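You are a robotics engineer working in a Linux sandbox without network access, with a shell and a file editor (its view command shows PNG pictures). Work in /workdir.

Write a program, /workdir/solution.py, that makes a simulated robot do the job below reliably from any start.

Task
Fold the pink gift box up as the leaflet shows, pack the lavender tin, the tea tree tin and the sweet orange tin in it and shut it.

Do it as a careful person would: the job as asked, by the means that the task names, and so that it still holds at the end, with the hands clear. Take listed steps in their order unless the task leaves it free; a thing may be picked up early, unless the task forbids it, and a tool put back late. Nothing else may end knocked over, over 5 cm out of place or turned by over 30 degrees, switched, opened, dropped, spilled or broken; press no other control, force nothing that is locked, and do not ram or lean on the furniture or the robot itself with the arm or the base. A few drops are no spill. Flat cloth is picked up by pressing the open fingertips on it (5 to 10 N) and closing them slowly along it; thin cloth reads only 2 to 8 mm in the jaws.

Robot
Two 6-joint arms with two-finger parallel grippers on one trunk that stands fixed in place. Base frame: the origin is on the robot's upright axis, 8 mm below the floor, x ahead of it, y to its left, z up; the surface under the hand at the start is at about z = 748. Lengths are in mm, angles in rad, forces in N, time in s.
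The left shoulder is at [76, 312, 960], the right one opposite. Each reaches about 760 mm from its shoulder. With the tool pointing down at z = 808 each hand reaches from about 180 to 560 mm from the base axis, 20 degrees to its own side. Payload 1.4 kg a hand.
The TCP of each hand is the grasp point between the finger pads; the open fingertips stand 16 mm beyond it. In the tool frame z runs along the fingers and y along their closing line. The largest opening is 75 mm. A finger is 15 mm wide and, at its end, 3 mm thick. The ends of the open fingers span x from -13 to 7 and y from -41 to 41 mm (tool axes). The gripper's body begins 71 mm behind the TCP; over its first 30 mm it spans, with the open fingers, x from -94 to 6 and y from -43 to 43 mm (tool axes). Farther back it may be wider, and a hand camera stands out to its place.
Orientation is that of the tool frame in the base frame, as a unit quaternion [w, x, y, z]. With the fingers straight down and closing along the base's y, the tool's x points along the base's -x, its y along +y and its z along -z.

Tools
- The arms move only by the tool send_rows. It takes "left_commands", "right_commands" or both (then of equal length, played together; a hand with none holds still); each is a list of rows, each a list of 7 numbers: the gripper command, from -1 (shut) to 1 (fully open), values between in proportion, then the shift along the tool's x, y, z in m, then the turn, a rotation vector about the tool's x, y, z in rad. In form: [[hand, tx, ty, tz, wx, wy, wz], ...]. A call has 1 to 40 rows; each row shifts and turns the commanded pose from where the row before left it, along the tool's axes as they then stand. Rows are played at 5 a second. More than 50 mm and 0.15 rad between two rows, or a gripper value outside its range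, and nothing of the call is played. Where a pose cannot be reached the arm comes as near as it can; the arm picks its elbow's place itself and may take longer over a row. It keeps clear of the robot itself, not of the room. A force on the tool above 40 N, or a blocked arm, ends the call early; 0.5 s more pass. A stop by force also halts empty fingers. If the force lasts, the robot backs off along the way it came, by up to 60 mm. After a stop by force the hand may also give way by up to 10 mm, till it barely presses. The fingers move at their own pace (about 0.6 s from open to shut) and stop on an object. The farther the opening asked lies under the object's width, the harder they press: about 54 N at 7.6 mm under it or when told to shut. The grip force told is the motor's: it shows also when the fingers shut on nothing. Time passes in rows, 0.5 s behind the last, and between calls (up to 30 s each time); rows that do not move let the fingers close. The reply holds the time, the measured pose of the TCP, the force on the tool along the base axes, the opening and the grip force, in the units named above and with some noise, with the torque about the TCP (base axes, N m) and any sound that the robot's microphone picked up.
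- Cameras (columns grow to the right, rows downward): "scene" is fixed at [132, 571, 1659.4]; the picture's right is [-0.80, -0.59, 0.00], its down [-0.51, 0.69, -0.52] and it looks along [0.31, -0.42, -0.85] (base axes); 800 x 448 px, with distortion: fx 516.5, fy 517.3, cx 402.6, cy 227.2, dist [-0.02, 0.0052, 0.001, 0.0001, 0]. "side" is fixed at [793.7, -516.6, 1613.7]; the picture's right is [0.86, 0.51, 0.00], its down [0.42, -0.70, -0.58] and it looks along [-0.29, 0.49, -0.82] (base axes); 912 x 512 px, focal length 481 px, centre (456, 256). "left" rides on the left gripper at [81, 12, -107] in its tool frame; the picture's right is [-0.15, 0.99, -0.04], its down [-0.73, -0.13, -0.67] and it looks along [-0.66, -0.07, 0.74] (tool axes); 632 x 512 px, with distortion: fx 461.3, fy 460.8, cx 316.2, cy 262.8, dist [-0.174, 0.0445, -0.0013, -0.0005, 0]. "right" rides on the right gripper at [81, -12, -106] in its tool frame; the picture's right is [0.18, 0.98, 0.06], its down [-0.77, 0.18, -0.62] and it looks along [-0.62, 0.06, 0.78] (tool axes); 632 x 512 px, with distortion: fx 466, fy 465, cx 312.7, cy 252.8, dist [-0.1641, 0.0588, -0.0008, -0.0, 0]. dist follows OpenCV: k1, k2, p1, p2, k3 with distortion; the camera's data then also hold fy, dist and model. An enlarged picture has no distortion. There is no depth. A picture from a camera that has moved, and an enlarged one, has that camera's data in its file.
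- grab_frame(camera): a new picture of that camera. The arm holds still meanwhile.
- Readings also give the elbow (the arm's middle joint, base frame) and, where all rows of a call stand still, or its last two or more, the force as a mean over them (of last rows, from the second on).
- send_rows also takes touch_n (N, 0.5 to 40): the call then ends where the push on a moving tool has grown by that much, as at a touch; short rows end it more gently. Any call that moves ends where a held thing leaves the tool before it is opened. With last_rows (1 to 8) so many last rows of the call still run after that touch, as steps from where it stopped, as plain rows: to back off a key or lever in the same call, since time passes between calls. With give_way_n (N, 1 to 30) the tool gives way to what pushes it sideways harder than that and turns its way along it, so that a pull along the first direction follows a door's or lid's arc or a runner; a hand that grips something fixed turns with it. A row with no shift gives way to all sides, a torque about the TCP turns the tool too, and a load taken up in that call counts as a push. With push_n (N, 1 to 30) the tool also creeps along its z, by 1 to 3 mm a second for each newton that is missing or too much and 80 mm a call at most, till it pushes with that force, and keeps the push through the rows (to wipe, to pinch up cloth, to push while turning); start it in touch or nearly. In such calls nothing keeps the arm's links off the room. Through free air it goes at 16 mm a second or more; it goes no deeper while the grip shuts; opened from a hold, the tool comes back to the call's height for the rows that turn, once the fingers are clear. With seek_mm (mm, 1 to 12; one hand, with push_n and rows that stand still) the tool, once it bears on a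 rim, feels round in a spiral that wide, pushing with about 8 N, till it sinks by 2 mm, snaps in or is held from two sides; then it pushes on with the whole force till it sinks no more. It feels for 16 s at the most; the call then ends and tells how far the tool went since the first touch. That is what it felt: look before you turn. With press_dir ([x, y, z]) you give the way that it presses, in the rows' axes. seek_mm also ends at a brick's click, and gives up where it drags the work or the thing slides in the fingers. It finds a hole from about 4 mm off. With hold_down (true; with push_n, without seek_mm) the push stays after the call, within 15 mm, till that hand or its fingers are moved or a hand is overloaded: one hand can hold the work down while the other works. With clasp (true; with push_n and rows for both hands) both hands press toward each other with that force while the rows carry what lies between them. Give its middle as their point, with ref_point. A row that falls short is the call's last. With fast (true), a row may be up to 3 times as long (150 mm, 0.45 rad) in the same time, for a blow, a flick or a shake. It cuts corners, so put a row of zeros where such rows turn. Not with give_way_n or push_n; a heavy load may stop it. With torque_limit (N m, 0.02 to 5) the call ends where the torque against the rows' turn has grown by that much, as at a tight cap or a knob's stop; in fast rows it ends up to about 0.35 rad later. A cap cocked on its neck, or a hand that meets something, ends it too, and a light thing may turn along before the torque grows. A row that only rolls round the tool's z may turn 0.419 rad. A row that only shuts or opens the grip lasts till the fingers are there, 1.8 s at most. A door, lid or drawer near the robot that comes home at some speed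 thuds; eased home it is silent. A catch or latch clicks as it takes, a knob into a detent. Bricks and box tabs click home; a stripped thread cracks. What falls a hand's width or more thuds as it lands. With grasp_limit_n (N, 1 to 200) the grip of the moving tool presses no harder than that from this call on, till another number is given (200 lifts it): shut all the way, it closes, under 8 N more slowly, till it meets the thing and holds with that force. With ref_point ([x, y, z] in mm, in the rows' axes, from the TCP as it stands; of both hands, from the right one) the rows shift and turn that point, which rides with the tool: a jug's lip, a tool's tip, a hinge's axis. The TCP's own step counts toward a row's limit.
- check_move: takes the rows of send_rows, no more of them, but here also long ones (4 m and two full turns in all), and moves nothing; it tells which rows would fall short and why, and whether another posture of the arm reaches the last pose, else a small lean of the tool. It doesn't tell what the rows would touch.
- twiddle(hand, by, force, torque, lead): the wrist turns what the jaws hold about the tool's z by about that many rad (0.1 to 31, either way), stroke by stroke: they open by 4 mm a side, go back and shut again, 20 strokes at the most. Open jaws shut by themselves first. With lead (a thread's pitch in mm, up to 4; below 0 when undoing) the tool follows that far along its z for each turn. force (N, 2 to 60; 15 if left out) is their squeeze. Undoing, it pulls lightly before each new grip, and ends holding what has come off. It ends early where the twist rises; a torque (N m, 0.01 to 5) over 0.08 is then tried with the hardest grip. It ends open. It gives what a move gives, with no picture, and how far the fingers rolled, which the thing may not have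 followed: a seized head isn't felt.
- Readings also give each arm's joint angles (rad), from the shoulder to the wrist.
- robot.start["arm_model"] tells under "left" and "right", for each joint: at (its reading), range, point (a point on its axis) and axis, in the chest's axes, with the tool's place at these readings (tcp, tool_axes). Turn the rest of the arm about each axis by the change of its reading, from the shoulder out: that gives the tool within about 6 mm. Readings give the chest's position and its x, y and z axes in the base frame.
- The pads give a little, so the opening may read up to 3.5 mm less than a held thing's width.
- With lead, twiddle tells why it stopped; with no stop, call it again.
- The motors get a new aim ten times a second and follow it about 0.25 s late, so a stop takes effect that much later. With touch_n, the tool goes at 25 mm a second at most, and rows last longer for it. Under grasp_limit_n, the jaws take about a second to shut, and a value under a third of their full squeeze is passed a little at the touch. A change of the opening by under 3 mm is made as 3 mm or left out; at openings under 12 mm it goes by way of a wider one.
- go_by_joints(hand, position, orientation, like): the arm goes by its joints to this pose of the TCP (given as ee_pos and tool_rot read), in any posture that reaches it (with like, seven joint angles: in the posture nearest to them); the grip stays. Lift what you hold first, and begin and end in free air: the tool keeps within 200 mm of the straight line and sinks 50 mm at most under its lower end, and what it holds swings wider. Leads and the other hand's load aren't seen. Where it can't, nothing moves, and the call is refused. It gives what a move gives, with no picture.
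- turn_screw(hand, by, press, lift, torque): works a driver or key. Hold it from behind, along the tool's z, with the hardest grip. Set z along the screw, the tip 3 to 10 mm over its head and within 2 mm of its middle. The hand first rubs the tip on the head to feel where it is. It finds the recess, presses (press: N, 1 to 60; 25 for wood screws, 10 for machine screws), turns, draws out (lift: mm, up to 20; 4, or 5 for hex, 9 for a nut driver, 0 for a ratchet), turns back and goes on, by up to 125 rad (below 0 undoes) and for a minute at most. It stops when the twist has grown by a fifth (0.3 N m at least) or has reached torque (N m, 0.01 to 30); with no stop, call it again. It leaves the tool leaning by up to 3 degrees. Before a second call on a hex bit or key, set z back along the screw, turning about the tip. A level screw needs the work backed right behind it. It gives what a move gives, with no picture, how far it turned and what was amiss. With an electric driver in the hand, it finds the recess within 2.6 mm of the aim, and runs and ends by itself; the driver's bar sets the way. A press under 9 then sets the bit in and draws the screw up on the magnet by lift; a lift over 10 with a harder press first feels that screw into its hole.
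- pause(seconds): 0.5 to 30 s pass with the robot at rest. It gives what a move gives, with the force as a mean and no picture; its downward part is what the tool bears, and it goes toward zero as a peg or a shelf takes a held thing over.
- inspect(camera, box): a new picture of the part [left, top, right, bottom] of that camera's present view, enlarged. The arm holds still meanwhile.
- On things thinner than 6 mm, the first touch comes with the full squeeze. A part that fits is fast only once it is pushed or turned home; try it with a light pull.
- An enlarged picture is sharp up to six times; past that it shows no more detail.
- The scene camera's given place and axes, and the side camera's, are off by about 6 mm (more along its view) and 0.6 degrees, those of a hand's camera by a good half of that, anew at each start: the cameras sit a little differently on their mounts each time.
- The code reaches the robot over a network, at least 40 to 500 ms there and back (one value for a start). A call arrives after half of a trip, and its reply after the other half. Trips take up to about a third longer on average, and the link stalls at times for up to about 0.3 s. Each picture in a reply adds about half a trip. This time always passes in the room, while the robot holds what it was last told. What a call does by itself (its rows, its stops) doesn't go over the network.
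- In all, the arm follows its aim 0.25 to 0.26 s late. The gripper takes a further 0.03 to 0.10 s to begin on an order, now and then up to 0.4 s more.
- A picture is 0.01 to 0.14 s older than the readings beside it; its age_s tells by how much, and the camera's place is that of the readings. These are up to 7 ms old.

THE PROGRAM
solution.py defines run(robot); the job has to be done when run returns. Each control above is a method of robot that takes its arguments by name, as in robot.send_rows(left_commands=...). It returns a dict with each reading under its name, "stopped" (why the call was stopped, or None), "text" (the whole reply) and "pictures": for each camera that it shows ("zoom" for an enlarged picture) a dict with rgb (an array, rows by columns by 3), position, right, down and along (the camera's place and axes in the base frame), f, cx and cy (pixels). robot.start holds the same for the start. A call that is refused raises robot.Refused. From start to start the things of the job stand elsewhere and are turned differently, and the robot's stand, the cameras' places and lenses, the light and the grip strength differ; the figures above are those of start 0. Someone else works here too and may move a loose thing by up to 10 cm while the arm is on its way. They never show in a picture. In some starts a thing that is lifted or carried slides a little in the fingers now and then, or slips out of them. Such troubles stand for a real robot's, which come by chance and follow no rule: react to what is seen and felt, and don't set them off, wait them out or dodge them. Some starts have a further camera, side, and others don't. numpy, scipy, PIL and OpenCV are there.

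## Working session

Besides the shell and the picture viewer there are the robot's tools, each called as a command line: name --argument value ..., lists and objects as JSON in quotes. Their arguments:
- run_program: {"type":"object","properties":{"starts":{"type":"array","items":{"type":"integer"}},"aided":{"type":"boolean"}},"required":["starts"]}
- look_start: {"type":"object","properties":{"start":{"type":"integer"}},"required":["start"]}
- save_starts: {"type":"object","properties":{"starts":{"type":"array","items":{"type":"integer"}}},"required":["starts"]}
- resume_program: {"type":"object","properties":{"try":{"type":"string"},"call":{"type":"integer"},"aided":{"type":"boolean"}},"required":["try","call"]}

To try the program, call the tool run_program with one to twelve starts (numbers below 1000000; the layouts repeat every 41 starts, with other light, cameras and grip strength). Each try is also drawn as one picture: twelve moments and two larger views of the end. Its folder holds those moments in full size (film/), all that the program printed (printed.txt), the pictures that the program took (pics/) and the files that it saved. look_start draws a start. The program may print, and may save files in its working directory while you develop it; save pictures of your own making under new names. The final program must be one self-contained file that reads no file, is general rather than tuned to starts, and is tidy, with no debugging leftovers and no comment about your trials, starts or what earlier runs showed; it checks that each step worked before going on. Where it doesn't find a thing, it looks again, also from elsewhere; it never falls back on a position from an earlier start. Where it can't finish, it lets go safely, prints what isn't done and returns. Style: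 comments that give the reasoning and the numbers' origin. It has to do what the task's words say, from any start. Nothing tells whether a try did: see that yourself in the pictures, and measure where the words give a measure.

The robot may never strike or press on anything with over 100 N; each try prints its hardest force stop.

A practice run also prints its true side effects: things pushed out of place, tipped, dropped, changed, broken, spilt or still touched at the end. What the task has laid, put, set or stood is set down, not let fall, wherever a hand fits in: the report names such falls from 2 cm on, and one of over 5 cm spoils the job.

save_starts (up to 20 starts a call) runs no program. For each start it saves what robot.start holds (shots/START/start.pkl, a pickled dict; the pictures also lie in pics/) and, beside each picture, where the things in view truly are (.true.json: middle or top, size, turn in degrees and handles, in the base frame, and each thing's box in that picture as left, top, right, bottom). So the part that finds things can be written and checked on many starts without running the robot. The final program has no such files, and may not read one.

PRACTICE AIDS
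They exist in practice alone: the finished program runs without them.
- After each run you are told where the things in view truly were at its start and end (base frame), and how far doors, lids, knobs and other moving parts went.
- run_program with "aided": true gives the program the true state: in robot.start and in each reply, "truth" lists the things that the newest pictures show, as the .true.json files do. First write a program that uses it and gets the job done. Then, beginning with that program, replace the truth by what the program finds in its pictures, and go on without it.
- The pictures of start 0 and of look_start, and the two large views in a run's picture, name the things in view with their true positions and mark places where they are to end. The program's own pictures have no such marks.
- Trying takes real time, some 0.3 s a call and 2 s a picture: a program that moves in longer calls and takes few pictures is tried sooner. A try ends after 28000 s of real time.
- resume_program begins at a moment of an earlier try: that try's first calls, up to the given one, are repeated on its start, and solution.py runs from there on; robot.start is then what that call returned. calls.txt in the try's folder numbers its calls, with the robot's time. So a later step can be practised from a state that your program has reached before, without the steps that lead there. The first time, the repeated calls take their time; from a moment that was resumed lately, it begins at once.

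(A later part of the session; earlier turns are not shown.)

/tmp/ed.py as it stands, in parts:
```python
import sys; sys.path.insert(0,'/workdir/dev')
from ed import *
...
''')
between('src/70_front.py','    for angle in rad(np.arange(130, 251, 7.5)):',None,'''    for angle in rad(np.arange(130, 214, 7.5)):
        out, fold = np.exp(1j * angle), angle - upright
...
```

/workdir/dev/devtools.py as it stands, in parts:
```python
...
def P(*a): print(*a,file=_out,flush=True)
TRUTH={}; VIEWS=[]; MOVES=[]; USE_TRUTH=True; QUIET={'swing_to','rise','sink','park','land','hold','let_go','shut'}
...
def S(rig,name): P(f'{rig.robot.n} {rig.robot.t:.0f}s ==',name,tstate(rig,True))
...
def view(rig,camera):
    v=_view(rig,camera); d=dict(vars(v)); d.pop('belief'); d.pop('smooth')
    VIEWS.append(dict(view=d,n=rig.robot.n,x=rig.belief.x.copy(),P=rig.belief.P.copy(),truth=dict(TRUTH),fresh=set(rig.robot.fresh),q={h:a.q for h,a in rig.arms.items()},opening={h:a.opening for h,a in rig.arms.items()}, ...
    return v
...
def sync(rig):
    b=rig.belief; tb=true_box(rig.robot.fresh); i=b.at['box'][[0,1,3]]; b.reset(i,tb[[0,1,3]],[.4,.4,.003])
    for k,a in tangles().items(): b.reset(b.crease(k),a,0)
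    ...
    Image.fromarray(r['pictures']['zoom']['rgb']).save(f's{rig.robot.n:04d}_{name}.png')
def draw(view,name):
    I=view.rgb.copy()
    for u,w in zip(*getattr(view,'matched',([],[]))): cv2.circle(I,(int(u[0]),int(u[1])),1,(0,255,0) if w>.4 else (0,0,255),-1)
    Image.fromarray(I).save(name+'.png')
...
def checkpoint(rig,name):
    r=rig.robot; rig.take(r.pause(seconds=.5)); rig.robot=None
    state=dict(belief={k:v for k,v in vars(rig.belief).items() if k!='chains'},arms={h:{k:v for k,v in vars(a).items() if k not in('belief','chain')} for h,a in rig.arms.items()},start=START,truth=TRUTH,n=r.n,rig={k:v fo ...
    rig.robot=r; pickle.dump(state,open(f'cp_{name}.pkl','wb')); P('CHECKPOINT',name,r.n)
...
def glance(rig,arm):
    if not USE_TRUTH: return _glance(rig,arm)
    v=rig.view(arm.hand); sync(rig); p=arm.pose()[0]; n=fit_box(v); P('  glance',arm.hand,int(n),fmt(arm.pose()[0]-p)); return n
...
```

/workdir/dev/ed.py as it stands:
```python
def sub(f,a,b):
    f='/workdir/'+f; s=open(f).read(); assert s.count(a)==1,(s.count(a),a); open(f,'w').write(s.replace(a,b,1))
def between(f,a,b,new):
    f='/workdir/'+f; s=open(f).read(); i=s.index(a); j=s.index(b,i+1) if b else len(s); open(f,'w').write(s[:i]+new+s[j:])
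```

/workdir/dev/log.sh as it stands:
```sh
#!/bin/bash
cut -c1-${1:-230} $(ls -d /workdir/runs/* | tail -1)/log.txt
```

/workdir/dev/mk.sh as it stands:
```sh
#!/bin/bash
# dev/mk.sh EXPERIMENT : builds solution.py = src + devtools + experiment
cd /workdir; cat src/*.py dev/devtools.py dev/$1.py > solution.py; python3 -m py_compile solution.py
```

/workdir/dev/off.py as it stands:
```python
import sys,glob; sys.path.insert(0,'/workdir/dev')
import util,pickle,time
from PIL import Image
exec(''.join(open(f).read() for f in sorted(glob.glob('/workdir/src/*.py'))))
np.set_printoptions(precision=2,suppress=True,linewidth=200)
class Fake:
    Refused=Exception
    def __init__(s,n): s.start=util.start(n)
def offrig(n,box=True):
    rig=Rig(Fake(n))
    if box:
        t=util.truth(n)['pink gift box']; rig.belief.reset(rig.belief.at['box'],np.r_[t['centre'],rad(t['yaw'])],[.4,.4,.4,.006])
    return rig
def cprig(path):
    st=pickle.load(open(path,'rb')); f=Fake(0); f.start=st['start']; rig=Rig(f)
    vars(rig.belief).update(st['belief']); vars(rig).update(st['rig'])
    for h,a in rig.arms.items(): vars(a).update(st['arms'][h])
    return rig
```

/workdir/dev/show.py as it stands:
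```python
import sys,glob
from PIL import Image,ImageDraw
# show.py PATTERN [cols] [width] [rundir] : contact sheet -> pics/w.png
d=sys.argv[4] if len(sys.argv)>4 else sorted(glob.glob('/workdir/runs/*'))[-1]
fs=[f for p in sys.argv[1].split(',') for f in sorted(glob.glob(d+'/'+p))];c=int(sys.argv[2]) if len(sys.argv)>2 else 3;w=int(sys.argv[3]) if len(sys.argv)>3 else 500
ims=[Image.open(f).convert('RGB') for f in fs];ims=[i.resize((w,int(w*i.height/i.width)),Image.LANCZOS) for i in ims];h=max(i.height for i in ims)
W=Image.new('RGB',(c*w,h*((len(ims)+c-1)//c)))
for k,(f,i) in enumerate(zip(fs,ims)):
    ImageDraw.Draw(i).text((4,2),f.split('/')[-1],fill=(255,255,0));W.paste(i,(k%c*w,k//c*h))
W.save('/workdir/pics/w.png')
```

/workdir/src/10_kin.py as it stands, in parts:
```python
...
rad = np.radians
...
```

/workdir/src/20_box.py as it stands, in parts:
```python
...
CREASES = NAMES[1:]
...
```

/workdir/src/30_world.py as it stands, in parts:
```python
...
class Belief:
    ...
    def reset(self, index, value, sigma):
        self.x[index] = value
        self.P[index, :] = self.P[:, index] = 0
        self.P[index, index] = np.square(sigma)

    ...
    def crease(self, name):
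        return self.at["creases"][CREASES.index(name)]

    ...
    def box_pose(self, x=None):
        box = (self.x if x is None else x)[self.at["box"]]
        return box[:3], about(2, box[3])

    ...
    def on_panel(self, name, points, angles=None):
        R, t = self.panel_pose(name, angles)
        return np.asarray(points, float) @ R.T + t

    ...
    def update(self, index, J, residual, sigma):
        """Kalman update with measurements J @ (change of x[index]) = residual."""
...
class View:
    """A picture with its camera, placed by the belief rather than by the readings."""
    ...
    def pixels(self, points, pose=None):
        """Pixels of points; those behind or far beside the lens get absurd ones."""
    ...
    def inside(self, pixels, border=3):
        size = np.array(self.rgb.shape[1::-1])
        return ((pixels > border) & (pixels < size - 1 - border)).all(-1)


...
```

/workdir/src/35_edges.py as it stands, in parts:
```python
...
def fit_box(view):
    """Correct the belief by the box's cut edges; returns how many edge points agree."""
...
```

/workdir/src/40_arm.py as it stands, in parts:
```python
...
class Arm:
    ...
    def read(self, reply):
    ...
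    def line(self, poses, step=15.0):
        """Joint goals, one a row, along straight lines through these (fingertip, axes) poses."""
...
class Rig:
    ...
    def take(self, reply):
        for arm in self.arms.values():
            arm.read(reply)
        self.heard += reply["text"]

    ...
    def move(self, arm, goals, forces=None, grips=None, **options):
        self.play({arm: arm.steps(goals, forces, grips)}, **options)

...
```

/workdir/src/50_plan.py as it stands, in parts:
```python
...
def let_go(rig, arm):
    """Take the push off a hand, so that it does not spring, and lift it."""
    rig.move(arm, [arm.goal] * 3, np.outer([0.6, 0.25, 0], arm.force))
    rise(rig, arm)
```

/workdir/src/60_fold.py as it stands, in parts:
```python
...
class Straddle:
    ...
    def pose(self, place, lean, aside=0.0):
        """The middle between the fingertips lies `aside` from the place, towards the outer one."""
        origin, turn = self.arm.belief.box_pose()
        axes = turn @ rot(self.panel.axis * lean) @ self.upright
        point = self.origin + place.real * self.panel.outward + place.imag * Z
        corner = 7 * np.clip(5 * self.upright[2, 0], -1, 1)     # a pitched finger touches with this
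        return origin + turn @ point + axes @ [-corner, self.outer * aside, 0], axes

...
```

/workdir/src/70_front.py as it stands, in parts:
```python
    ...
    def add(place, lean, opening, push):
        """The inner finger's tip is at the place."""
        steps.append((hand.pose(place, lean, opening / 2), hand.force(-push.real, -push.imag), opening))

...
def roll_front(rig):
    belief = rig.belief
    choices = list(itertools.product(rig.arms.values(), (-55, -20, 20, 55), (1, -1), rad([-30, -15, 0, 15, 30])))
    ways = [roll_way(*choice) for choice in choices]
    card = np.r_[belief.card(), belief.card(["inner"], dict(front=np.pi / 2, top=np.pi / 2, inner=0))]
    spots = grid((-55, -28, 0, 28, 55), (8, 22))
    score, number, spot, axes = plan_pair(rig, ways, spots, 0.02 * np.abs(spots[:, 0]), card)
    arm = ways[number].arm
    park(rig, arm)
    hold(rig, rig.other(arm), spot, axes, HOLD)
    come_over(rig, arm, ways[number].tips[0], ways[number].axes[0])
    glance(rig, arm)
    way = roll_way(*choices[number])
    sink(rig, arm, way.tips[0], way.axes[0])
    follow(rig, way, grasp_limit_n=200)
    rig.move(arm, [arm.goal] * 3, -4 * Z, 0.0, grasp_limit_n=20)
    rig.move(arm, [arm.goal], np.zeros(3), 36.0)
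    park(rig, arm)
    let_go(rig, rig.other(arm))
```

```bash
cd /workdir && dev/log.sh 200 | grep -v "glance\|,-24"
```

```text
PLAN 60 right #7 room 22 price -33 z -0.1,0.2,-1.0 x 0.4,-0.9,-0.2 hold -70,-145,1.4 z 0.1,0.6,-0.8 0.3s
258 swing_to r 22,230,230 err 0.0,-1.2,0.4 F 0.0,0.0,0.0 box=[368, -164, 751],172,t0 s+=94 s-=93 fe+=-40 fe-=-38 be+=-41 be-=-38
280 shut r 128,-93,27 err 0.3,0.1,-2.5 F 0.0,0.0,0.0 open 2.7 13.2 box=[369, -164, 752],172,t1 front=-3 top=1 inner=2 back=1 s+=88
284 follow r 80,-15,31 err -0.8,0.6,-0.8 F 0.0,0.0,0.0 open 2.7 13.1 box=[369, -164, 756],172,t1 front=-2 top=2 back=0 s+=86 fe+=158
286 follow r 51,-56,32 err -1.1,-0.3,-1.5 F 0.0,0.0,0.0 open 2.7 13.4 box=[369, -164, 753],172,t0 front=-3 top=1 s+=85 fe+=94
288 fold_ear r 51,-56,32 err -1.2,-0.1,-1.6 F 0.0,0.0,0.0 open 21.7 0.2 box=[369, -164, 752],172,t0 front=-1 top=0 inner=0 fe+=89
296 359s == front ear+ box=[369, -164, 752],172,t0 front=-1 s+=85 s-=93 fe+=89 fe-=-38 be+=-41 be-=-38
PLAN 40 right #1 room 53 price -4 z 0.2,-0.1,-1.0 x -0.7,0.6,-0.2 hold 0.0,-145,1.4 z -0.2,0.5,-0.8 0.1s
314 shut r -127,-93,28 err -0.5,1.4,-1.5 F 0.0,0.0,0.0 open 14.4 0.0 s-=92 fe-=-40
316 shut r -125,-95,26 err 1.7,-0.4,-3.7 F 0.0,0.0,0.0 open 2.3 26.2 box=[369, -165, 752],172,t1 front=-3 top=1 inner=1 back=1 s-=86 fe-=-38
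320 follow r -81,-100,29 err -1.6,0.7,-2.6 F 0.0,0.0,0.0 open 2.3 26.4 box=[369, -165, 754],172,t0 inner=2 back=0 s-=87 fe-=24
322 fold_ear r -82,-100,29 err -1.8,0.4,-2.4 F 0.0,0.0,0.0 open 22.4 0.0 box=[369, -165, 752],172,t0 front=-1 inner=0 fe-=14
328 let_go l -0.7,-145,2.9 err 0.3,0.8,0.1 F 0.0,0.0,0.0 box=[369, -165, 751],172,t0 top=0
330 400s == front ear- box=[369, -165, 751],172,t0 front=-1 s+=85 s-=87 fe+=89 fe-=14 be+=-41 be-=-38
PLAN 60 right #3 room 48 price -25 z 0.1,-0.0,-1.0 x 0.4,0.9,0.0 hold 70,-145,1.4 z -0.4,0.3,-0.9 0.2s
350 shut r -87,-102,28 err 0.5,1.2,-3.3 F 0.0,0.0,0.0 open 2.3 23.8 box=[368, -165, 752],172,t0 be+=-40
352 follow r -80,-18,29 err 1.3,-2.5,-3.2 F 0.0,0.0,0.0 open 2.7 24.2 box=[369, -165, 751],172,t0 fe-=156
354 follow r -54,-56,31 err -1.5,-1.0,-2.4 F 0.0,0.0,0.0 open 2.3 24.2 box=[369, -165, 752],172,t0 inner=1 fe-=94
356 fold_ear r -51,-55,31 err 1.0,0.2,-2.0 F 0.0,0.0,0.0 open 22.4 0.1 fe-=88
364 rise l 71,-146,113 err -0.1,-0.9,-0.6 F 0.0,0.0,0.0 box=[369, -165, 751],172,t0 inner=0
364 441s == front ear- box=[369, -165, 751],172,t0 front=-1 s+=85 s-=87 fe+=89 fe-=88 be+=-40 be-=-38
PLAN 43 right #3 room 16 price -6 z -0.1,-0.0,-1.0 x -0.7,0.7,0.0 hold 0.0,-145,1.4 z -0.0,-0.0,-1.0 0.2s
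388 follow r 79,103,31 err -1.7,2.2,-0.9 F 0.0,0.0,0.0 open 2.7 17.9 box=[369, -165, 752],172,t0 front=-2 top=1 inner=1 s+=87 be+=23
390 fold_ear r 78,102,32 err -2.4,1.4,0.0 F 0.0,0.0,0.0 open 21.7 0.0 front=-1 inner=0 be+=14
392 rise r 79,103,115 err -1.3,2.4,1.6 F 0.0,0.0,0.0 open 21.7 0.1 be+=13
398 478s == back ear+ box=[369, -165, 752],172,t0 front=-1 top=1 s+=87 s-=87 fe+=89 fe-=88 be+=13 be-=-38
PLAN 67 right #6 room 44 price -25 z -0.1,0.0,-1.0 x 0.4,0.9,-0.0 hold -35,-145,1.4 z 0.1,0.3,-0.9 0.2s
405 land l -35,-145,2.6 err -0.2,0.2,0.1 F 0.0,0.0,-2.5 top=0
407 land l -35,-145,2.1 err -0.2,-0.2,-0.5 F 0.0,0.0,-5.0 box=[369, -165, 751],172,t0
418 shut r 89,102,30 err 1.2,-0.6,-1.5 F 0.0,0.0,0.0 open 2.7 23.1 s+=86 be+=12
420 follow r 81,17,31 err 0.2,1.5,-0.6 F 0.0,0.0,0.0 open 2.3 23.0 box=[369, -165, 752],172,t0 front=-2 inner=1 be+=157
422 follow r 53,55,32 err 1.1,-0.6,-0.9 F 0.0,0.0,0.0 open 2.3 22.4 box=[369, -165, 751],172,t0 front=-1 inner=0 be+=94
424 fold_ear r 53,55,32 err 1.1,-0.5,-1.0 F 0.0,0.0,0.0 open 22.4 0.1 be+=88
432 514s == back ear+ box=[369, -165, 751],172,t0 front=-1 s+=86 s-=87 fe+=89 fe-=88 be+=88 be-=-38
PLAN 73 right #3 room 32 price -32 z 0.1,-0.2,-1.0 x 0.4,-0.9,0.2 hold 0.0,-145,1.4 z -0.2,0.3,-0.9 0.1s
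452 shut r -126,96,27 err 0.7,1.3,-2.6 F 0.0,0.0,0.0 open 2.7 26.5 box=[368, -165, 751],172,t0
456 follow r -72,17,30 err 9.0,1.5,-1.9 F 0.0,0.0,0.0 open 3.4 16.4 box=[367, -165, 751],171,t0 inner=1 s-=86 be-=148
458 follow r -47,56,33 err 4.8,0.4,-0.4 F 0.0,0.0,0.0 open 2.7 11.7 box=[367, -165, 752],171,t0 front=-2 top=1 s-=85 be-=93
460 fold_ear r -48,56,33 err 4.7,0.8,-0.5 F 0.0,0.0,0.0 open 21.7 0.1 front=-1 inner=0 be-=84
468 rise l 1.8,-147,112 err 1.6,-0.2,-1.8 F 0.0,0.0,0.0 box=[367, -165, 751],171,t0
468 558s == back ear- box=[367, -165, 751],171,t0 front=-1 top=1 s+=86 s-=85 fe+=89 fe-=88 be+=88 be-=84
CHECKPOINT ears 469
474 567s == inner box=[367, -165, 751],171,t0 front=-1 top=1 s+=86 s-=85 fe+=89 fe-=88 be+=88 be-=84
478 land r 18,-129,0.3 err -1.8,1.2,0.2 F 0.0,0.0,-2.5 front=0
486 pry r 19,-120,24 err 0.7,-5.1,2.5 F 0.0,6.5,-22 open 57.4 7.4 box=[367, -166, 751],171,t0 top=34 inner=22
488 pry r 22,-132,7.5 err 3.0,3.2,-3.2 F 0.0,0.0,0.0 box=[367, -168, 751],171,t0 top=12 inner=5 fe-=85 be-=83
493 585s == inner box=[367, -168, 751],171,t0 top=12 inner=5 s+=86 s-=85 fe+=89 fe-=85 be+=88 be-=83
CHECKPOINT inner 494
PLAN 32 left #37 room 32 price 2 z 0.0,0.0,-1.0 x 1.0,0.0,0.0 hold 0.0,22,1.4 z -0.2,-0.6,-0.8 0.2s
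512 follow l 52,-164,5.1 err -2.6,0.0,2.3 F -0.0,6.0,0.0 inner=6
514 follow l 52,-145,41 err -3.1,1.9,3.9 F 0.0,4.1,0.4 front=8 top=29 inner=16
516 follow l 52,-121,63 err -2.6,-2.6,-1.2 F 0.0,2.8,0.4 front=23 top=35 inner=19
518 follow l 52,-94,78 err -2.8,1.8,3.9 F -0.0,2.7,-0.4 open 29.3 0.1 front=57 top=32 inner=17
520 follow l 53,-66,71 err -2.3,5.0,2.8 F 0.0,2.3,-1.4 open 60.0 0.1 front=88 top=28 inner=14 fe-=89
522 follow l 55,-57,52 err -0.5,-2.4,-6.0 F -0.0,0.8,-8.0 open 60.4 1.1 front=91 top=49 inner=19 s-=86 fe+=92 fe-=93
524 follow l 55,-54,29 err -0.1,-7.3,-11 F 0.0,0.0,-7.6 open 55.5 0.6 top=97 s+=90 s-=90 fe+=93 fe-=94
526 follow l 55,-44,23 err -0.2,2.1,-6.0 F 0.0,0.0,-7.7 open 38.4 0.7 top=98 inner=33 fe+=92 fe-=93
528 follow l 55,-53,14 err -0.2,1.5,-0.5 F 0.0,0.0,-4.6 open 17.9 10.6 front=89 top=79 inner=87 fe+=90 fe-=90
   !! 530 ['stopped in row 1 (left hand): the held thing left the tool; the commanded pose is now the measured one']
532 follow l 52,-57,8.6 err -3.4,0.6,-4.2 F 0.0,0.0,-3.4 open 11.0 0.2 front=90 top=70 inner=109
534 roll_front l 51,-59,8.8 err -3.7,-1.0,-3.9 F 0.0,0.0,-4.0 open 8.7 33.7 inner=110
536 roll_front l 53,-59,9.2 err -1.9,-1.4,-3.5 F 0.0,0.0,0.0 open 35.7 0.1 inner=109
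538 rise l 64,-70,110 err -0.7,-1.5,-3.3 F 0.0,0.0,0.0 open 35.7 0.0 inner=108
544 rise r 2.1,24,107 err 0.7,3.2,-7.0 F 0.0,0.0,0.0 front=52 top=52 inner=64 fe+=89 fe-=88
544 632s == front box=[367, -168, 751],171,t0 front=52 top=52 inner=64 s+=90 s-=90 fe+=89 fe-=88 be+=88 be-=83
CHECKPOINT front 548
548 636s == end box=[367, -168, 751],171,t0 front=52 top=52 inner=64 s+=90 s-=90 fe+=89 fe-=88 be+=88 be-=83
```

```bash
cd /workdir
python3 - <<'E'
import sys; sys.path.insert(0,'/workdir/dev')
from ed import *
between('src/70_front.py','    rig.move(arm, [arm.goal] * 3, -4 * Z',None,'''    rig.move(arm, [arm.goal] * 3, -4 * Z, 0.0, grasp_limit_n=20)
    return arm
''')
sub('dev/devtools.py','def draw(view,name):','''def handsnap(rig,arm,name,at,w=60):
    v=rig.view(arm.hand); u=v.pixels(rig.belief.on_panel('floor',at)); Image.fromarray(v.rgb).save(f'h{rig.robot.n:04d}_{name}.png')
    if not v.inside(u): return
    r=rig.robot.inspect(camera=arm.hand,box=[int(u[0]-w),int(u[1]-w*.8),int(u[0]+w),int(u[1]+w*.8)])
    Image.fromarray(r['pictures']['zoom']['rgb']).save(f'h{rig.robot.n:04d}_{name}.png')
def draw(view,name):''')
E
cat > dev/e22.py <<'E'
RESUME='/workdir/runs/059_start3/cp_inner.pkl'
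def experiment(rig):
    b=rig.belief; QUIET.add('land')
    arm=roll_front(rig); S(rig,'front'); sync(rig)
    checkpoint(rig,'squeezed')
    handsnap(rig,rig.right,'a',(-54,-54,3)); handsnap(rig,rig.left,'b',(80,-56,48),90)
    for k in ('front','top','inner'): P(TRUTH[k])
E
dev/mk.sh e22
```

```text
(no output)
```

resume_program --try "059_start3" --call 494 --aided true

```text
start 3: the program ran to its end; ended at 615 s after 27 calls; force stops 0; side effects: gift box is still touched; gift box front is still touched; gift box inner is still touched; picture: runs/060_start3/film.png
truly, at the start (base frame, mm): pink gift box middle [377.0, -166.0, 751.0], turned 171.0 degrees; lavender tin middle [368.0, 188.0, 763.0], turned 4.0 degrees; pink gift box inside top [376.0, -168.0, 752.0], turned 171.0 degrees; tea tree tin middle [371.0, 263.0, 763.0], turned -170.0 degrees; sweet orange tin middle [359.0, 119.0, 763.0], turned 153.0 degrees; tin tray middle [370.0, 193.0, 755.0], turned -16.0 degrees; pink gift box right side middle [258.0, -147.0, 751.0], turned to 0.0 degrees (shut 90.0, open 0.0); pink gift box right front ear middle [272.0, -61.0, 751.0], turned to -0.0 degrees (shut 90.0, open 0.0); pink gift box front wall middle [390.0, -81.0, 751.0], turned to -0.0 degrees (shut 90.0, open 0.0); pink gift box wall top middle [395.0, -54.0, 751.0], turned to -0.0 degrees (shut 90.0, open 0.0); pink gift box inner wall middle [399.0, -28.0, 751.0], turned to -0.0 degrees (shut 90.0, open 0.0); pink gift box right back ear middle [244.0, -231.0, 751.0], turned to 0.0 degrees (shut 90.0, open 0.0); pink gift box back wall middle [363.0, -251.0, 751.0], turned to -0.0 degrees (shut 90.0, open 0.0); pink gift box left side middle [496.0,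 -185.0, 751.0], turned to 0.0 degrees (shut 90.0, open 0.0); pink gift box left front ear middle [510.0, -99.0, 751.0], turned to -0.0 degrees (shut 90.0, open 0.0); pink gift box right lid wing middle [241.0, -315.0, 751.0], turned to 0.0 degrees (shut 90.0, open 0.0)
truly, at the end (base frame, mm): pink gift box middle [367.0, -168.0, 751.0], turned 171.0 degrees; lavender tin middle [368.0, 188.0, 763.0], turned 4.0 degrees; pink gift box inside top [367.0, -170.0, 752.0], turned 171.0 degrees; tea tree tin middle [371.0, 263.0, 763.0], turned -170.0 degrees; sweet orange tin middle [359.0, 119.0, 763.0], turned 153.0 degrees; pink gift box right front ear middle [310.0, -100.0, 775.0], turned to 89.6 degrees (shut 90.0, open 0.0); pink gift box inner wall middle [376.0, -113.0, 778.0], turned to 110.7 degrees (shut 90.0, open 0.0); pink gift box front wall middle [377.0, -107.0, 775.0], turned to 90.0 degrees (shut 90.0, open 0.0); pink gift box back wall middle [354.0, -253.0, 751.0], turned to 0.0 degrees (shut 90.0, open 0.0); pink gift box wall top middle [376.0, -110.0, 800.0], turned to 69.4 degrees (shut 90.0, open 0.0); pink gift box right back ear middle [289.0, -216.0, 775.0], turned to 87.8 degrees (shut 90.0, open 0.0); pink gift box right side middle [272.0, -153.0, 775.0], turned to 90.2 degrees (shut 90.0, open 0.0); pink gift box left back ear middle [426.0, -239.0, 775.0], turned to 83.4 degrees (shut 90.0, open 0.0); pink gift box left side middle [462.0, -183.0, 775.0], turned to 90.1 degrees (shut 90.0, open 0.0); pink gift box left front ear middle [443.0, -121.0, 775.0], turned to 89.6 degrees (shut 90.0, open 0.0); pink gift box lid middle [341.0, -332.0, 751.0], turned to 0.0 degrees (shut 90.0, open 0.0)
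truly, parts that move: pink gift box right side turns from 90 (shut) to 0 (open) degrees: 0 at the start, 0 to 94.5 on the way, 90.2 at the end; pink gift box right front ear turns from 90 (shut) to 0 (open) degrees: -0 at the start, -42.4 to 158.3 on the way, 89.6 at the end; pink gift box front wall turns from 90 (shut) to 0 (open) degrees: -0 at the start, -3.5 to 90 on the way, 90 at the end; pink gift box wall top turns from 90 (shut) to 0 (open) degrees: -0 at the start, -0 to 97.5 on the way, 69.4 at the end; pink gift box inner wall turns from 90 (shut) to 0 (open) degrees: -0 at the start, -0 to 110.9 on the way, 110.7 at the end; pink gift box right back ear turns from 90 (shut) to 0 (open) degrees: 0 at the start, -40.6 to 156.9 on the way, 87.8 at the end; pink gift box back wall turns from 90 (shut) to 0 (open) degrees: -0 at the start, -0.3 to 0.9 on the way, 0 at the end; pink gift box left side turns from 90 (shut) to 0 (open) degrees: 0 at the start, 0 to 93.2 on the way, 90.1 at the end
```

```bash
cd /workdir && dev/log.sh 420 | grep -v "glance\|,-24"; python3 dev/show.py 'h*.png' 2 632
```

```text
PLAN 32 left #37 room 32 price 2 z 0.0,0.0,-1.0 x 1.0,0.0,0.0 hold 0.0,22,1.4 z -0.2,-0.6,-0.8 0.2s
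496 swing_to r 1.5,20,114 err 1.5,-1.6,0.4 F 0.0,0.0,0.0 open 30.0 0.1 box=[367, -168, 751],171,t0 top=12 inner=5 s+=86 s-=85 fe+=89 fe-=85 be+=88 be-=83
514 follow l 55,-56,17 err -0.1,1.2,4.5 F 0.0,0.0,-3.4 open 9.1 25.1 front=90 top=69 inner=111 s+=90 s-=90 fe+=90 fe-=90
516 roll_front l 55,-57,17 err 0.2,0.5,4.2 F 0.0,0.0,-4.0 open 8.7 23.9 
516 613s == front box=[367, -168, 751],171,t0 front=90 top=69 inner=111 s+=90 s-=90 fe+=90 fe-=90 be+=88 be-=83
CHECKPOINT squeezed 517
{'name': 'pink gift box front wall', 'centre': [377.0, -107.0, 775.0], 'moves': 'turns', 'axis': [0.99, -0.15, 0.0], 'pivot': [377.0, -107.0, 751.0], 'now': 90.0, 'shut_open': [90.0, 0.0]}
{'name': 'pink gift box wall top', 'centre': [376.0, -110.0, 800.0], 'moves': 'turns', 'axis': [0.99, -0.15, 0.0], 'pivot': [377.0, -107.0, 799.0], 'now': 69.4, 'shut_open': [90.0, 0.0]}
{'name': 'pink gift box inner wall', 'centre': [376.0, -113.0, 778.0], 'handles': [[376.0, -113.0, 762.0]], 'moves': 'turns', 'axis': [0.99, -0.15, 0.0], 'pivot': [376.0, -113.0, 801.0], 'now': 110.7, 'shut_open': [90.0, 0.0]}
521 614s == end box=[367, -168, 751],171,t0 front=90 top=69 inner=111 s+=90 s-=90 fe+=90 fe-=90 be+=88 be-=83
```

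View /workdir/pics/w.png

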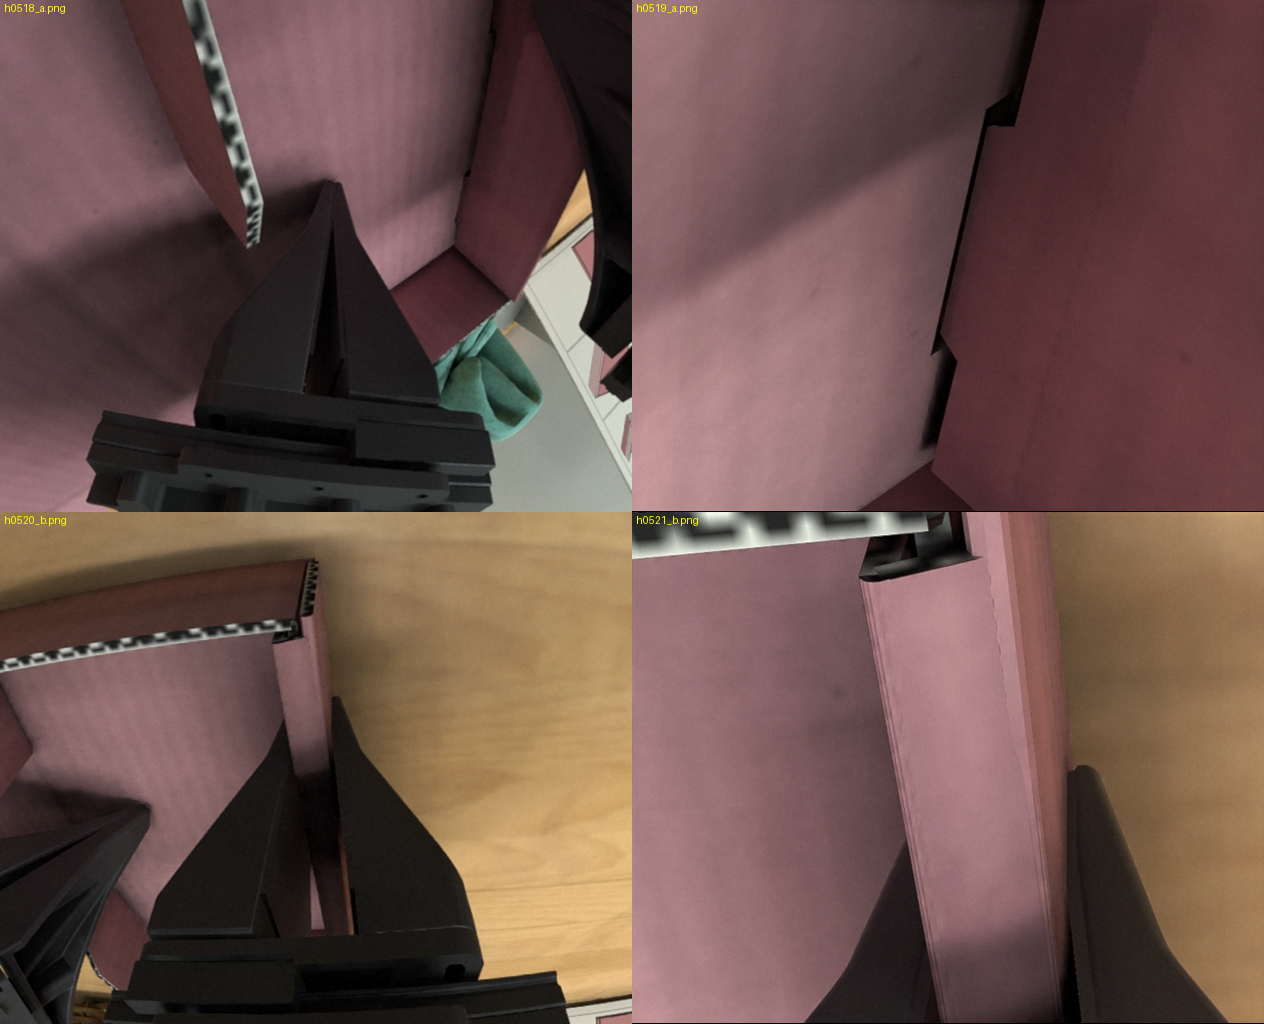

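```bash
cd /workdir && cat > dev/e23.py <<'E'
RESUME='/workdir/runs/060_start3/cp_squeezed.pkl'
def experiment(rig):
    b=rig.belief; arm=rig.left
    tip,axes=arm.pose(); o,B=b.box_pose(); tip=b.on_panel('floor',[55,-57.5,54])
    rig.move(arm,[arm.goal],np.zeros(3),20.0,grasp_limit_n=200)
    rig.move(arm,arm.line([(tip+10*Z,axes)]))
    rig.move(arm,[arm.goal],None,0.0)
    for f in (3,6,10,14,18,22,26):
        rig.move(arm,arm.line([(tip-2*Z,axes)],6),-f*Z)
    let_go(rig,arm); let_go(rig,rig.right); rig.take(rig.robot.pause(seconds=20)); glance(rig,rig.right)
    handsnap(rig,rig.right,'a',(-54,-54,3)); checkpoint(rig,'front')
E
dev/mk.sh e23
```

```text
(no output)
```

resume_program --try "060_start3" --call 517 --aided true

```text
start 3: the program ran to its end; ended at 653 s after 33 calls; force stops 0; side effects: none; picture: runs/061_start3/film.png
truly, at the start (base frame, mm): pink gift box middle [377.0, -166.0, 751.0], turned 171.0 degrees; lavender tin middle [368.0, 188.0, 763.0], turned 4.0 degrees; pink gift box inside top [376.0, -168.0, 752.0], turned 171.0 degrees; tea tree tin middle [371.0, 263.0, 763.0], turned -170.0 degrees; sweet orange tin middle [359.0, 119.0, 763.0], turned 153.0 degrees; tin tray middle [370.0, 193.0, 755.0], turned -16.0 degrees; pink gift box right side middle [258.0, -147.0, 751.0], turned to 0.0 degrees (shut 90.0, open 0.0); pink gift box right front ear middle [272.0, -61.0, 751.0], turned to -0.0 degrees (shut 90.0, open 0.0); pink gift box front wall middle [390.0, -81.0, 751.0], turned to -0.0 degrees (shut 90.0, open 0.0); pink gift box wall top middle [395.0, -54.0, 751.0], turned to -0.0 degrees (shut 90.0, open 0.0); pink gift box inner wall middle [399.0, -28.0, 751.0], turned to -0.0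 degrees (shut 90.0, open 0.0); pink gift box right back ear middle [244.0, -231.0, 751.0], turned to 0.0 degrees (shut 90.0, open 0.0); pink gift box back wall middle [363.0, -251.0, 751.0], turned to -0.0 degrees (shut 90.0, open 0.0); pink gift box left side middle [496.0, -185.0, 751.0], turned to 0.0 degrees (shut 90.0, open 0.0); pink gift box left front ear middle [510.0, -99.0, 751.0], turned to -0.0 degrees (shut 90.0, open 0.0); pink gift box right lid wing middle [241.0, -315.0, 751.0], turned to 0.0 degrees (shut 90.0, open 0.0)
truly, at the end (base frame, mm): pink gift box middle [367.0, -168.0, 751.0], turned 171.0 degrees; lavender tin middle [368.0, 188.0, 763.0], turned 4.0 degrees; pink gift box inside top [367.0, -170.0, 753.0], turned 171.0 degrees; tea tree tin middle [371.0, 263.0, 763.0], turned -170.0 degrees; sweet orange tin middle [359.0, 119.0, 763.0], turned 153.0 degrees; pink gift box inner wall middle [378.0, -98.0, 801.0], turned to 60.8 degrees (shut 90.0, open 0.0); pink gift box right front ear middle [310.0, -99.0, 775.0], turned to 87.6 degrees (shut 90.0, open 0.0); pink gift box wall top middle [382.0, -75.0, 790.0], turned to 51.3 degrees (shut 90.0, open 0.0); pink gift box right back ear middle [290.0, -216.0, 775.0], turned to 87.8 degrees (shut 90.0, open 0.0); pink gift box front wall middle [379.0, -91.0, 769.0], turned to 47.1 degrees (shut 90.0, open 0.0); pink gift box right side middle [272.0, -153.0, 775.0], turned to 90.5 degrees (shut 90.0, open 0.0); pink gift box left back ear middle [426.0, -239.0, 775.0], turned to 83.4 degrees (shut 90.0, open 0.0); pink gift box back wall middle [354.0, -253.0, 751.0], turned to 0.0 degrees (shut 90.0, open 0.0); pink gift box left side middle [462.0, -183.0, 775.0], turned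 to 90.6 degrees (shut 90.0, open 0.0); pink gift box left front ear middle [443.0, -120.0, 775.0], turned to 87.6 degrees (shut 90.0, open 0.0); pink gift box lid middle [341.0, -332.0, 751.0], turned to -0.1 degrees (shut 90.0, open 0.0)
truly, parts that move: pink gift box right side turns from 90 (shut) to 0 (open) degrees: 0 at the start, 0 to 90.5 on the way, 90.5 at the end; pink gift box right front ear turns from 90 (shut) to 0 (open) degrees: -0 at the start, -0 to 90.4 on the way, 87.6 at the end; pink gift box front wall turns from 90 (shut) to 0 (open) degrees: -0 at the start, -0 to 90 on the way, 47.1 at the end; pink gift box wall top turns from 90 (shut) to 0 (open) degrees: -0 at the start, -0 to 97.5 on the way, 51.3 at the end; pink gift box inner wall turns from 90 (shut) to 0 (open) degrees: -0 at the start, -0 to 110.9 on the way, 60.8 at the end; pink gift box right back ear turns from 90 (shut) to 0 (open) degrees: 0 at the start, 0 to 87.8 on the way, 87.8 at the end; pink gift box back wall turns from 90 (shut) to 0 (open) degrees: -0 at the start, -0 to 0.1 on the way, 0 at the end; pink gift box left side turns from 90 (shut) to 0 (open) degrees: 0 at the start, 0 to 90.6 on the way, 90.6 at the end
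```

```bash
cd /workdir && dev/log.sh 220 | grep -v "glance\|,-24"
```

```text
519  l 54,-54,17 err -1.4,3.1,4.0 F 0.0,0.0,0.0 open 19.8 0.9 box=[367, -168, 751],171,t0 front=88 top=70 inner=94 s+=90 s-=90 fe+=90 fe-=90 be+=88 be-=83
521  l 57,-61,56 err 1.7,-3.4,-8.2 F 0.0,0.0,0.0 open 19.8 0.0 front=58 top=52 inner=61 fe+=89 fe-=88
523  l 55,-59,64 err -0.5,-1.7,-0.3 F 0.0,0.0,0.0 front=51 top=51
525  l 54,-60,49 err -1.1,-2.0,-2.6 F 0.0,0.0,-3.0 front=48 top=56 inner=66
527  l 54,-59,49 err -0.7,-1.6,-2.5 F 0.0,0.0,-6.0 
529  l 54,-59,49 err -1.2,-1.7,-2.6 F 0.0,0.0,-10 
531  l 54,-59,50 err -0.6,-1.0,-1.9 F 0.0,0.0,-14 
533  l 55,-58,50 err -0.3,-0.6,-2.2 F 0.0,0.0,-18 fe+=88
535  l 55,-59,49 err -0.3,-1.8,-3.0 F 0.0,0.0,-22 front=47 top=57 s-=91
537  l 55,-59,49 err 0.3,-1.6,-2.8 F 0.0,0.0,-26 
541 rise l 66,-70,112 err 1.2,-1.7,-2.0 F 0.0,0.0,0.0 top=51 inner=61
CHECKPOINT front 550
550 652s == end box=[367, -168, 751],171,t0 front=47 top=51 inner=61 s+=90 s-=91 fe+=88 fe-=88 be+=88 be-=83
```

```bash
cd /workdir && cat >> dev/off.py <<'E'
def loadviews(run):
    start,vs=pickle.load(open(glob.glob(f'/workdir/runs/{run}*/views.pkl')[0],'rb')); out=[]
    for d in vs:
        b=Belief(start); b.x,b.P=d['x'].copy(),d['P'].copy(); v=View.__new__(View); vars(v).update(d['view']); v.belief=b
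        v.smooth=cv2.GaussianBlur(v.rgb.astype(np.float32),(0,0),0.8); v.d=d; out.append(v)
    return out
def truesync(v):
    b=v.belief; b.reset(b.at['box'][[0,1,3]],v.d['tbox'][[0,1,3]],[.4,.4,.003])
    for k in CREASES:
        if k in v.d['truth']: b.reset(b.crease(k),rad(v.d['truth'][k]['now']),0)
E
cat > /tmp/a.py <<'E'
exec(open('/workdir/dev/off.py').read())
ims=[]
for run,idx in(('058',[0,3]),('059',[14,15,16])):
  vs=loadviews(run)
  for i in idx:
    v=vs[i]; truesync(v); fit_box(v)
    xs,ys=np.meshgrid(np.arange(-85,85,.125),np.arange(-68,-46,.125))
    I=cv2.remap(v.rgb,*np.moveaxis(v.pixels(v.belief.on_panel('floor',np.stack([xs,ys,0*xs+1.4],-1))).astype(np.float32),-1,0),cv2.INTER_CUBIC)
    for y in(-65,-60,-55,-50): I[int((y+68)*8),::8]=(0,255,0)
    ims.append(I)
Image.fromarray(np.vstack(ims)).save('/workdir/pics/w.png')
E
python3 /tmp/a.py
```

```text
Traceback (most recent call last):
  File "/tmp/a.py", line 6, in <module>
    v=vs[i]; truesync(v); fit_box(v)
      ~~^^^
IndexError: list index out of range
```

View /workdir/pics/w.png

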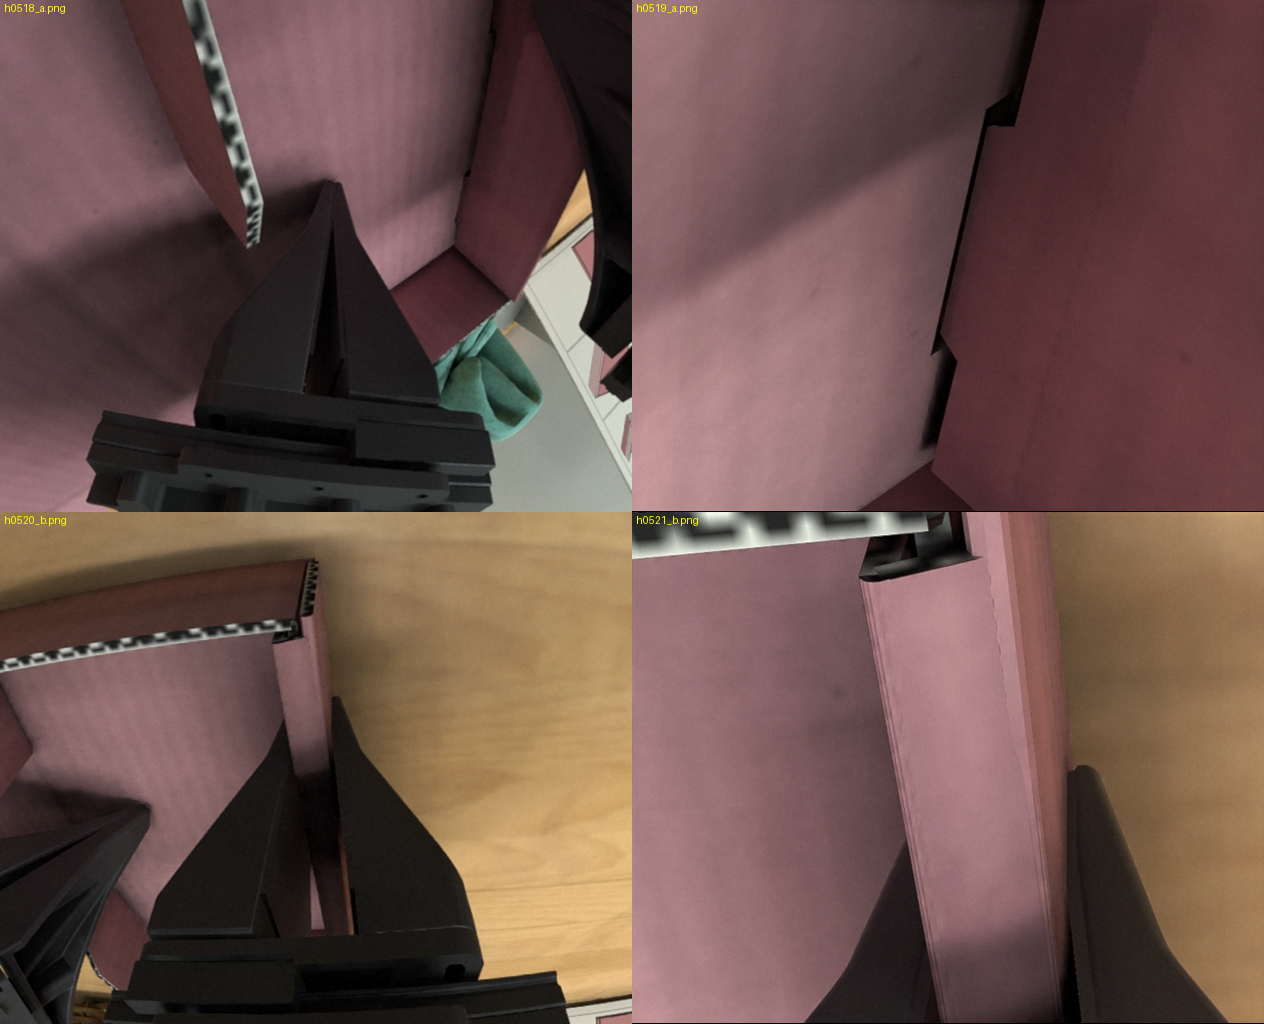

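```bash
cd /workdir && sed -i 's/\[14,15,16\]/[2,12,14]/; s/\[0,3\]/[0,2]/' /tmp/a.py && rm pics/w.png && python3 /tmp/a.py
```

```text
(no output)
```

View /workdir/pics/w.png

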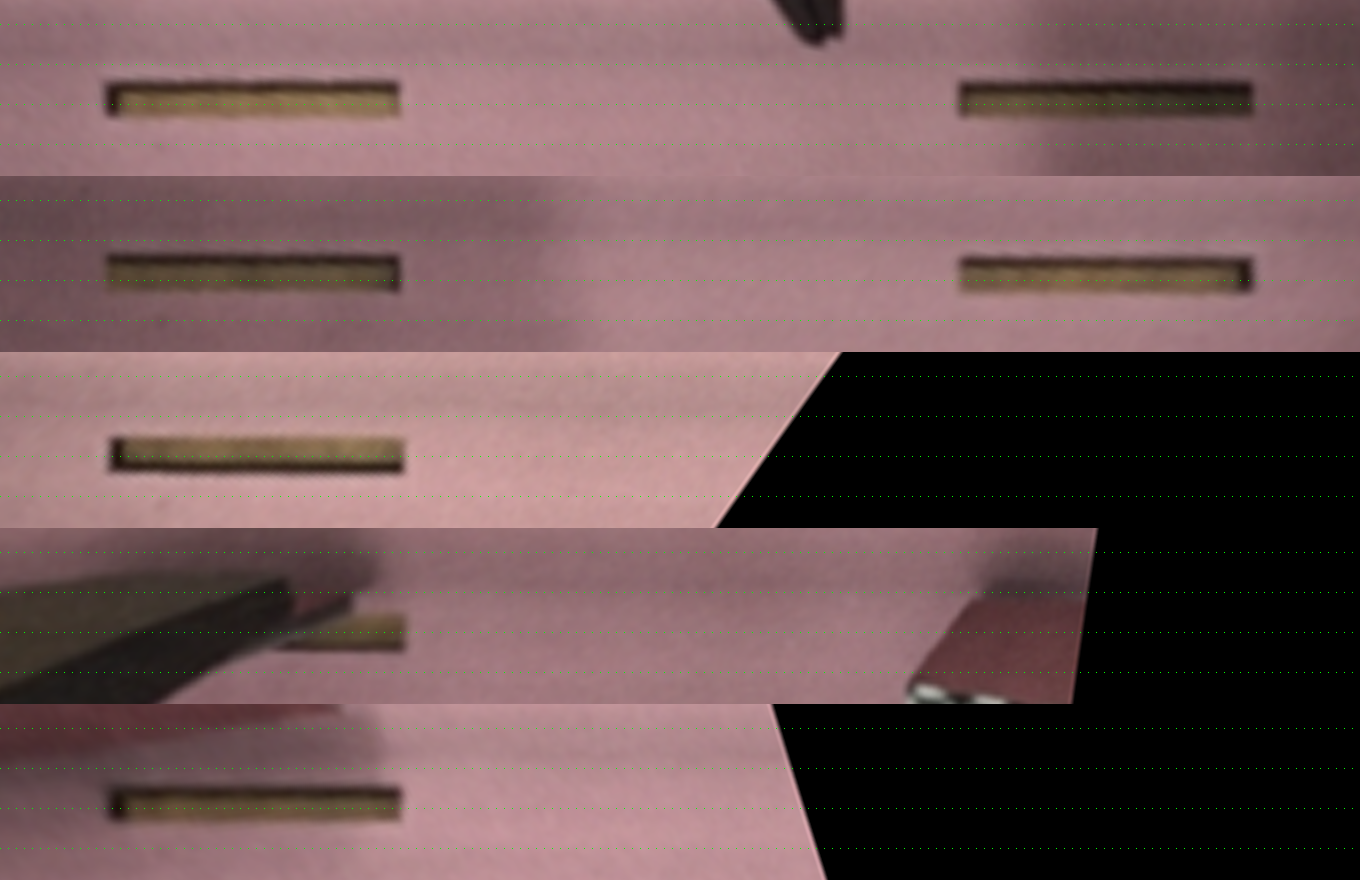

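```bash
cd /workdir
cat > dev/e23.py <<'E'
RESUME='/workdir/runs/060_start3/cp_squeezed.pkl'
def A(): P('     ',[TRUTH[k]['now'] for k in('front','top','inner')])
def experiment(rig):
    b=rig.belief; arm=rig.left; R=rig.right
    tip,axes=arm.pose(); o,B=b.box_pose()
    for f in (0,8,0,8):
        rig.move(arm,[arm.goal]*6,-f*Z,0.0,grasp_limit_n=8); A()
    rig.move(R,[R.goal]*3,np.outer([.6,.25,0],R.force))
    ax=R.pose(R.goal)[1]
    rig.move(R,R.line([(b.on_panel('floor',p),ax) for p in([0,20,14],[-40,-10,14],[-45,-44,14])],8))
    for f in (3,8,12):
        rig.move(R,R.line([(b.on_panel('floor',[-45,-49,14]),ax)],8),-f*B[:,1]); A()
    rig.move(arm,[arm.goal]*3,10*B[:,1],24.0,grasp_limit_n=200); A()
    rig.take(rig.robot.pause(seconds=5)); A()
    for f in (4,8):
        rig.move(R,[R.goal]*3,-12*B[:,1]-f*Z); A()
    checkpoint(rig,'held')
E
dev/mk.sh e23
```

```text
(no output)
```

resume_program --try "060_start3" --call 517 --aided true

```text
start 3: the program ran to its end; ended at 627 s after 15 calls; force stops 0; side effects: gift box front is still touched; gift box inner is still touched; picture: runs/062_start3/film.png
truly, at the start (base frame, mm): pink gift box middle [377.0, -166.0, 751.0], turned 171.0 degrees; lavender tin middle [368.0, 188.0, 763.0], turned 4.0 degrees; pink gift box inside top [376.0, -168.0, 752.0], turned 171.0 degrees; tea tree tin middle [371.0, 263.0, 763.0], turned -170.0 degrees; sweet orange tin middle [359.0, 119.0, 763.0], turned 153.0 degrees; tin tray middle [370.0, 193.0, 755.0], turned -16.0 degrees; pink gift box right side middle [258.0, -147.0, 751.0], turned to 0.0 degrees (shut 90.0, open 0.0); pink gift box right front ear middle [272.0, -61.0, 751.0], turned to -0.0 degrees (shut 90.0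, open 0.0); pink gift box front wall middle [390.0, -81.0, 751.0], turned to -0.0 degrees (shut 90.0, open 0.0); pink gift box wall top middle [395.0, -54.0, 751.0], turned to -0.0 degrees (shut 90.0, open 0.0); pink gift box inner wall middle [399.0, -28.0, 751.0], turned to -0.0 degrees (shut 90.0, open 0.0); pink gift box right back ear middle [244.0, -231.0, 751.0], turned to 0.0 degrees (shut 90.0, open 0.0); pink gift box back wall middle [363.0, -251.0, 751.0], turned to -0.0 degrees (shut 90.0, open 0.0); pink gift box left side middle [496.0, -185.0, 751.0], turned to 0.0 degrees (shut 90.0, open 0.0); pink gift box left front ear middle [510.0, -99.0, 751.0], turned to -0.0 degrees (shut 90.0, open 0.0); pink gift box right lid wing middle [241.0, -315.0, 751.0], turned to 0.0 degrees (shut 90.0, open 0.0)
truly, at the end (base frame, mm): pink gift box middle [370.0, -166.0, 751.0], turned 172.0 degrees; lavender tin middle [368.0, 188.0, 763.0], turned 4.0 degrees; pink gift box inside top [369.0, -168.0, 753.0], turned 172.0 degrees; tea tree tin middle [371.0, 263.0, 763.0], turned -170.0 degrees; sweet orange tin middle [359.0, 119.0, 763.0], turned 153.0 degrees; pink gift box right front ear middle [311.0, -98.0, 775.0], turned to 89.6 degrees (shut 90.0, open 0.0); pink gift box inner wall middle [377.0, -111.0, 778.0], turned to 109.6 degrees (shut 90.0, open 0.0); pink gift box front wall middle [378.0, -105.0, 775.0], turned to 90.0 degrees (shut 90.0, open 0.0); pink gift box wall top middle [378.0, -108.0, 800.0], turned to 70.5 degrees (shut 90.0, open 0.0); pink gift box left side middle [465.0, -180.0, 775.0], turned to 90.1 degrees (shut 90.0, open 0.0); pink gift box right side middle [274.0, -152.0, 775.0], turned to 90.2 degrees (shut 90.0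, open 0.0); pink gift box left back ear middle [430.0, -236.0, 775.0], turned to 83.7 degrees (shut 90.0, open 0.0); pink gift box right back ear middle [292.0, -215.0, 775.0], turned to 87.8 degrees (shut 90.0, open 0.0); pink gift box back wall middle [357.0, -251.0, 751.0], turned to -0.0 degrees (shut 90.0, open 0.0); pink gift box lid middle [346.0, -330.0, 751.0], turned to 0.0 degrees (shut 90.0, open 0.0); pink gift box left lid wing middle [454.0, -349.0, 751.0], turned to 0.1 degrees (shut 90.0, open 0.0)
truly, parts that move: pink gift box right side turns from 90 (shut) to 0 (open) degrees: 0 at the start, 0 to 90.2 on the way, 90.2 at the end; pink gift box right front ear turns from 90 (shut) to 0 (open) degrees: -0 at the start, -0 to 89.6 on the way, 89.6 at the end; pink gift box front wall turns from 90 (shut) to 0 (open) degrees: -0 at the start, -0 to 90 on the way, 90 at the end; pink gift box wall top turns from 90 (shut) to 0 (open) degrees: -0 at the start, -0 to 70.5 on the way, 70.5 at the end; pink gift box inner wall turns from 90 (shut) to 0 (open) degrees: -0 at the start, -0 to 110.7 on the way, 109.6 at the end; pink gift box right back ear turns from 90 (shut) to 0 (open) degrees: 0 at the start, 0 to 87.8 on the way, 87.8 at the end; pink gift box back wall turns from 90 (shut) to 0 (open) degrees: -0 at the start, -0.1 to -0 on the way, -0 at the end; pink gift box left side turns from 90 (shut) to 0 (open) degrees: 0 at the start, 0 to 90.2 on the way, 90.1 at the end
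```

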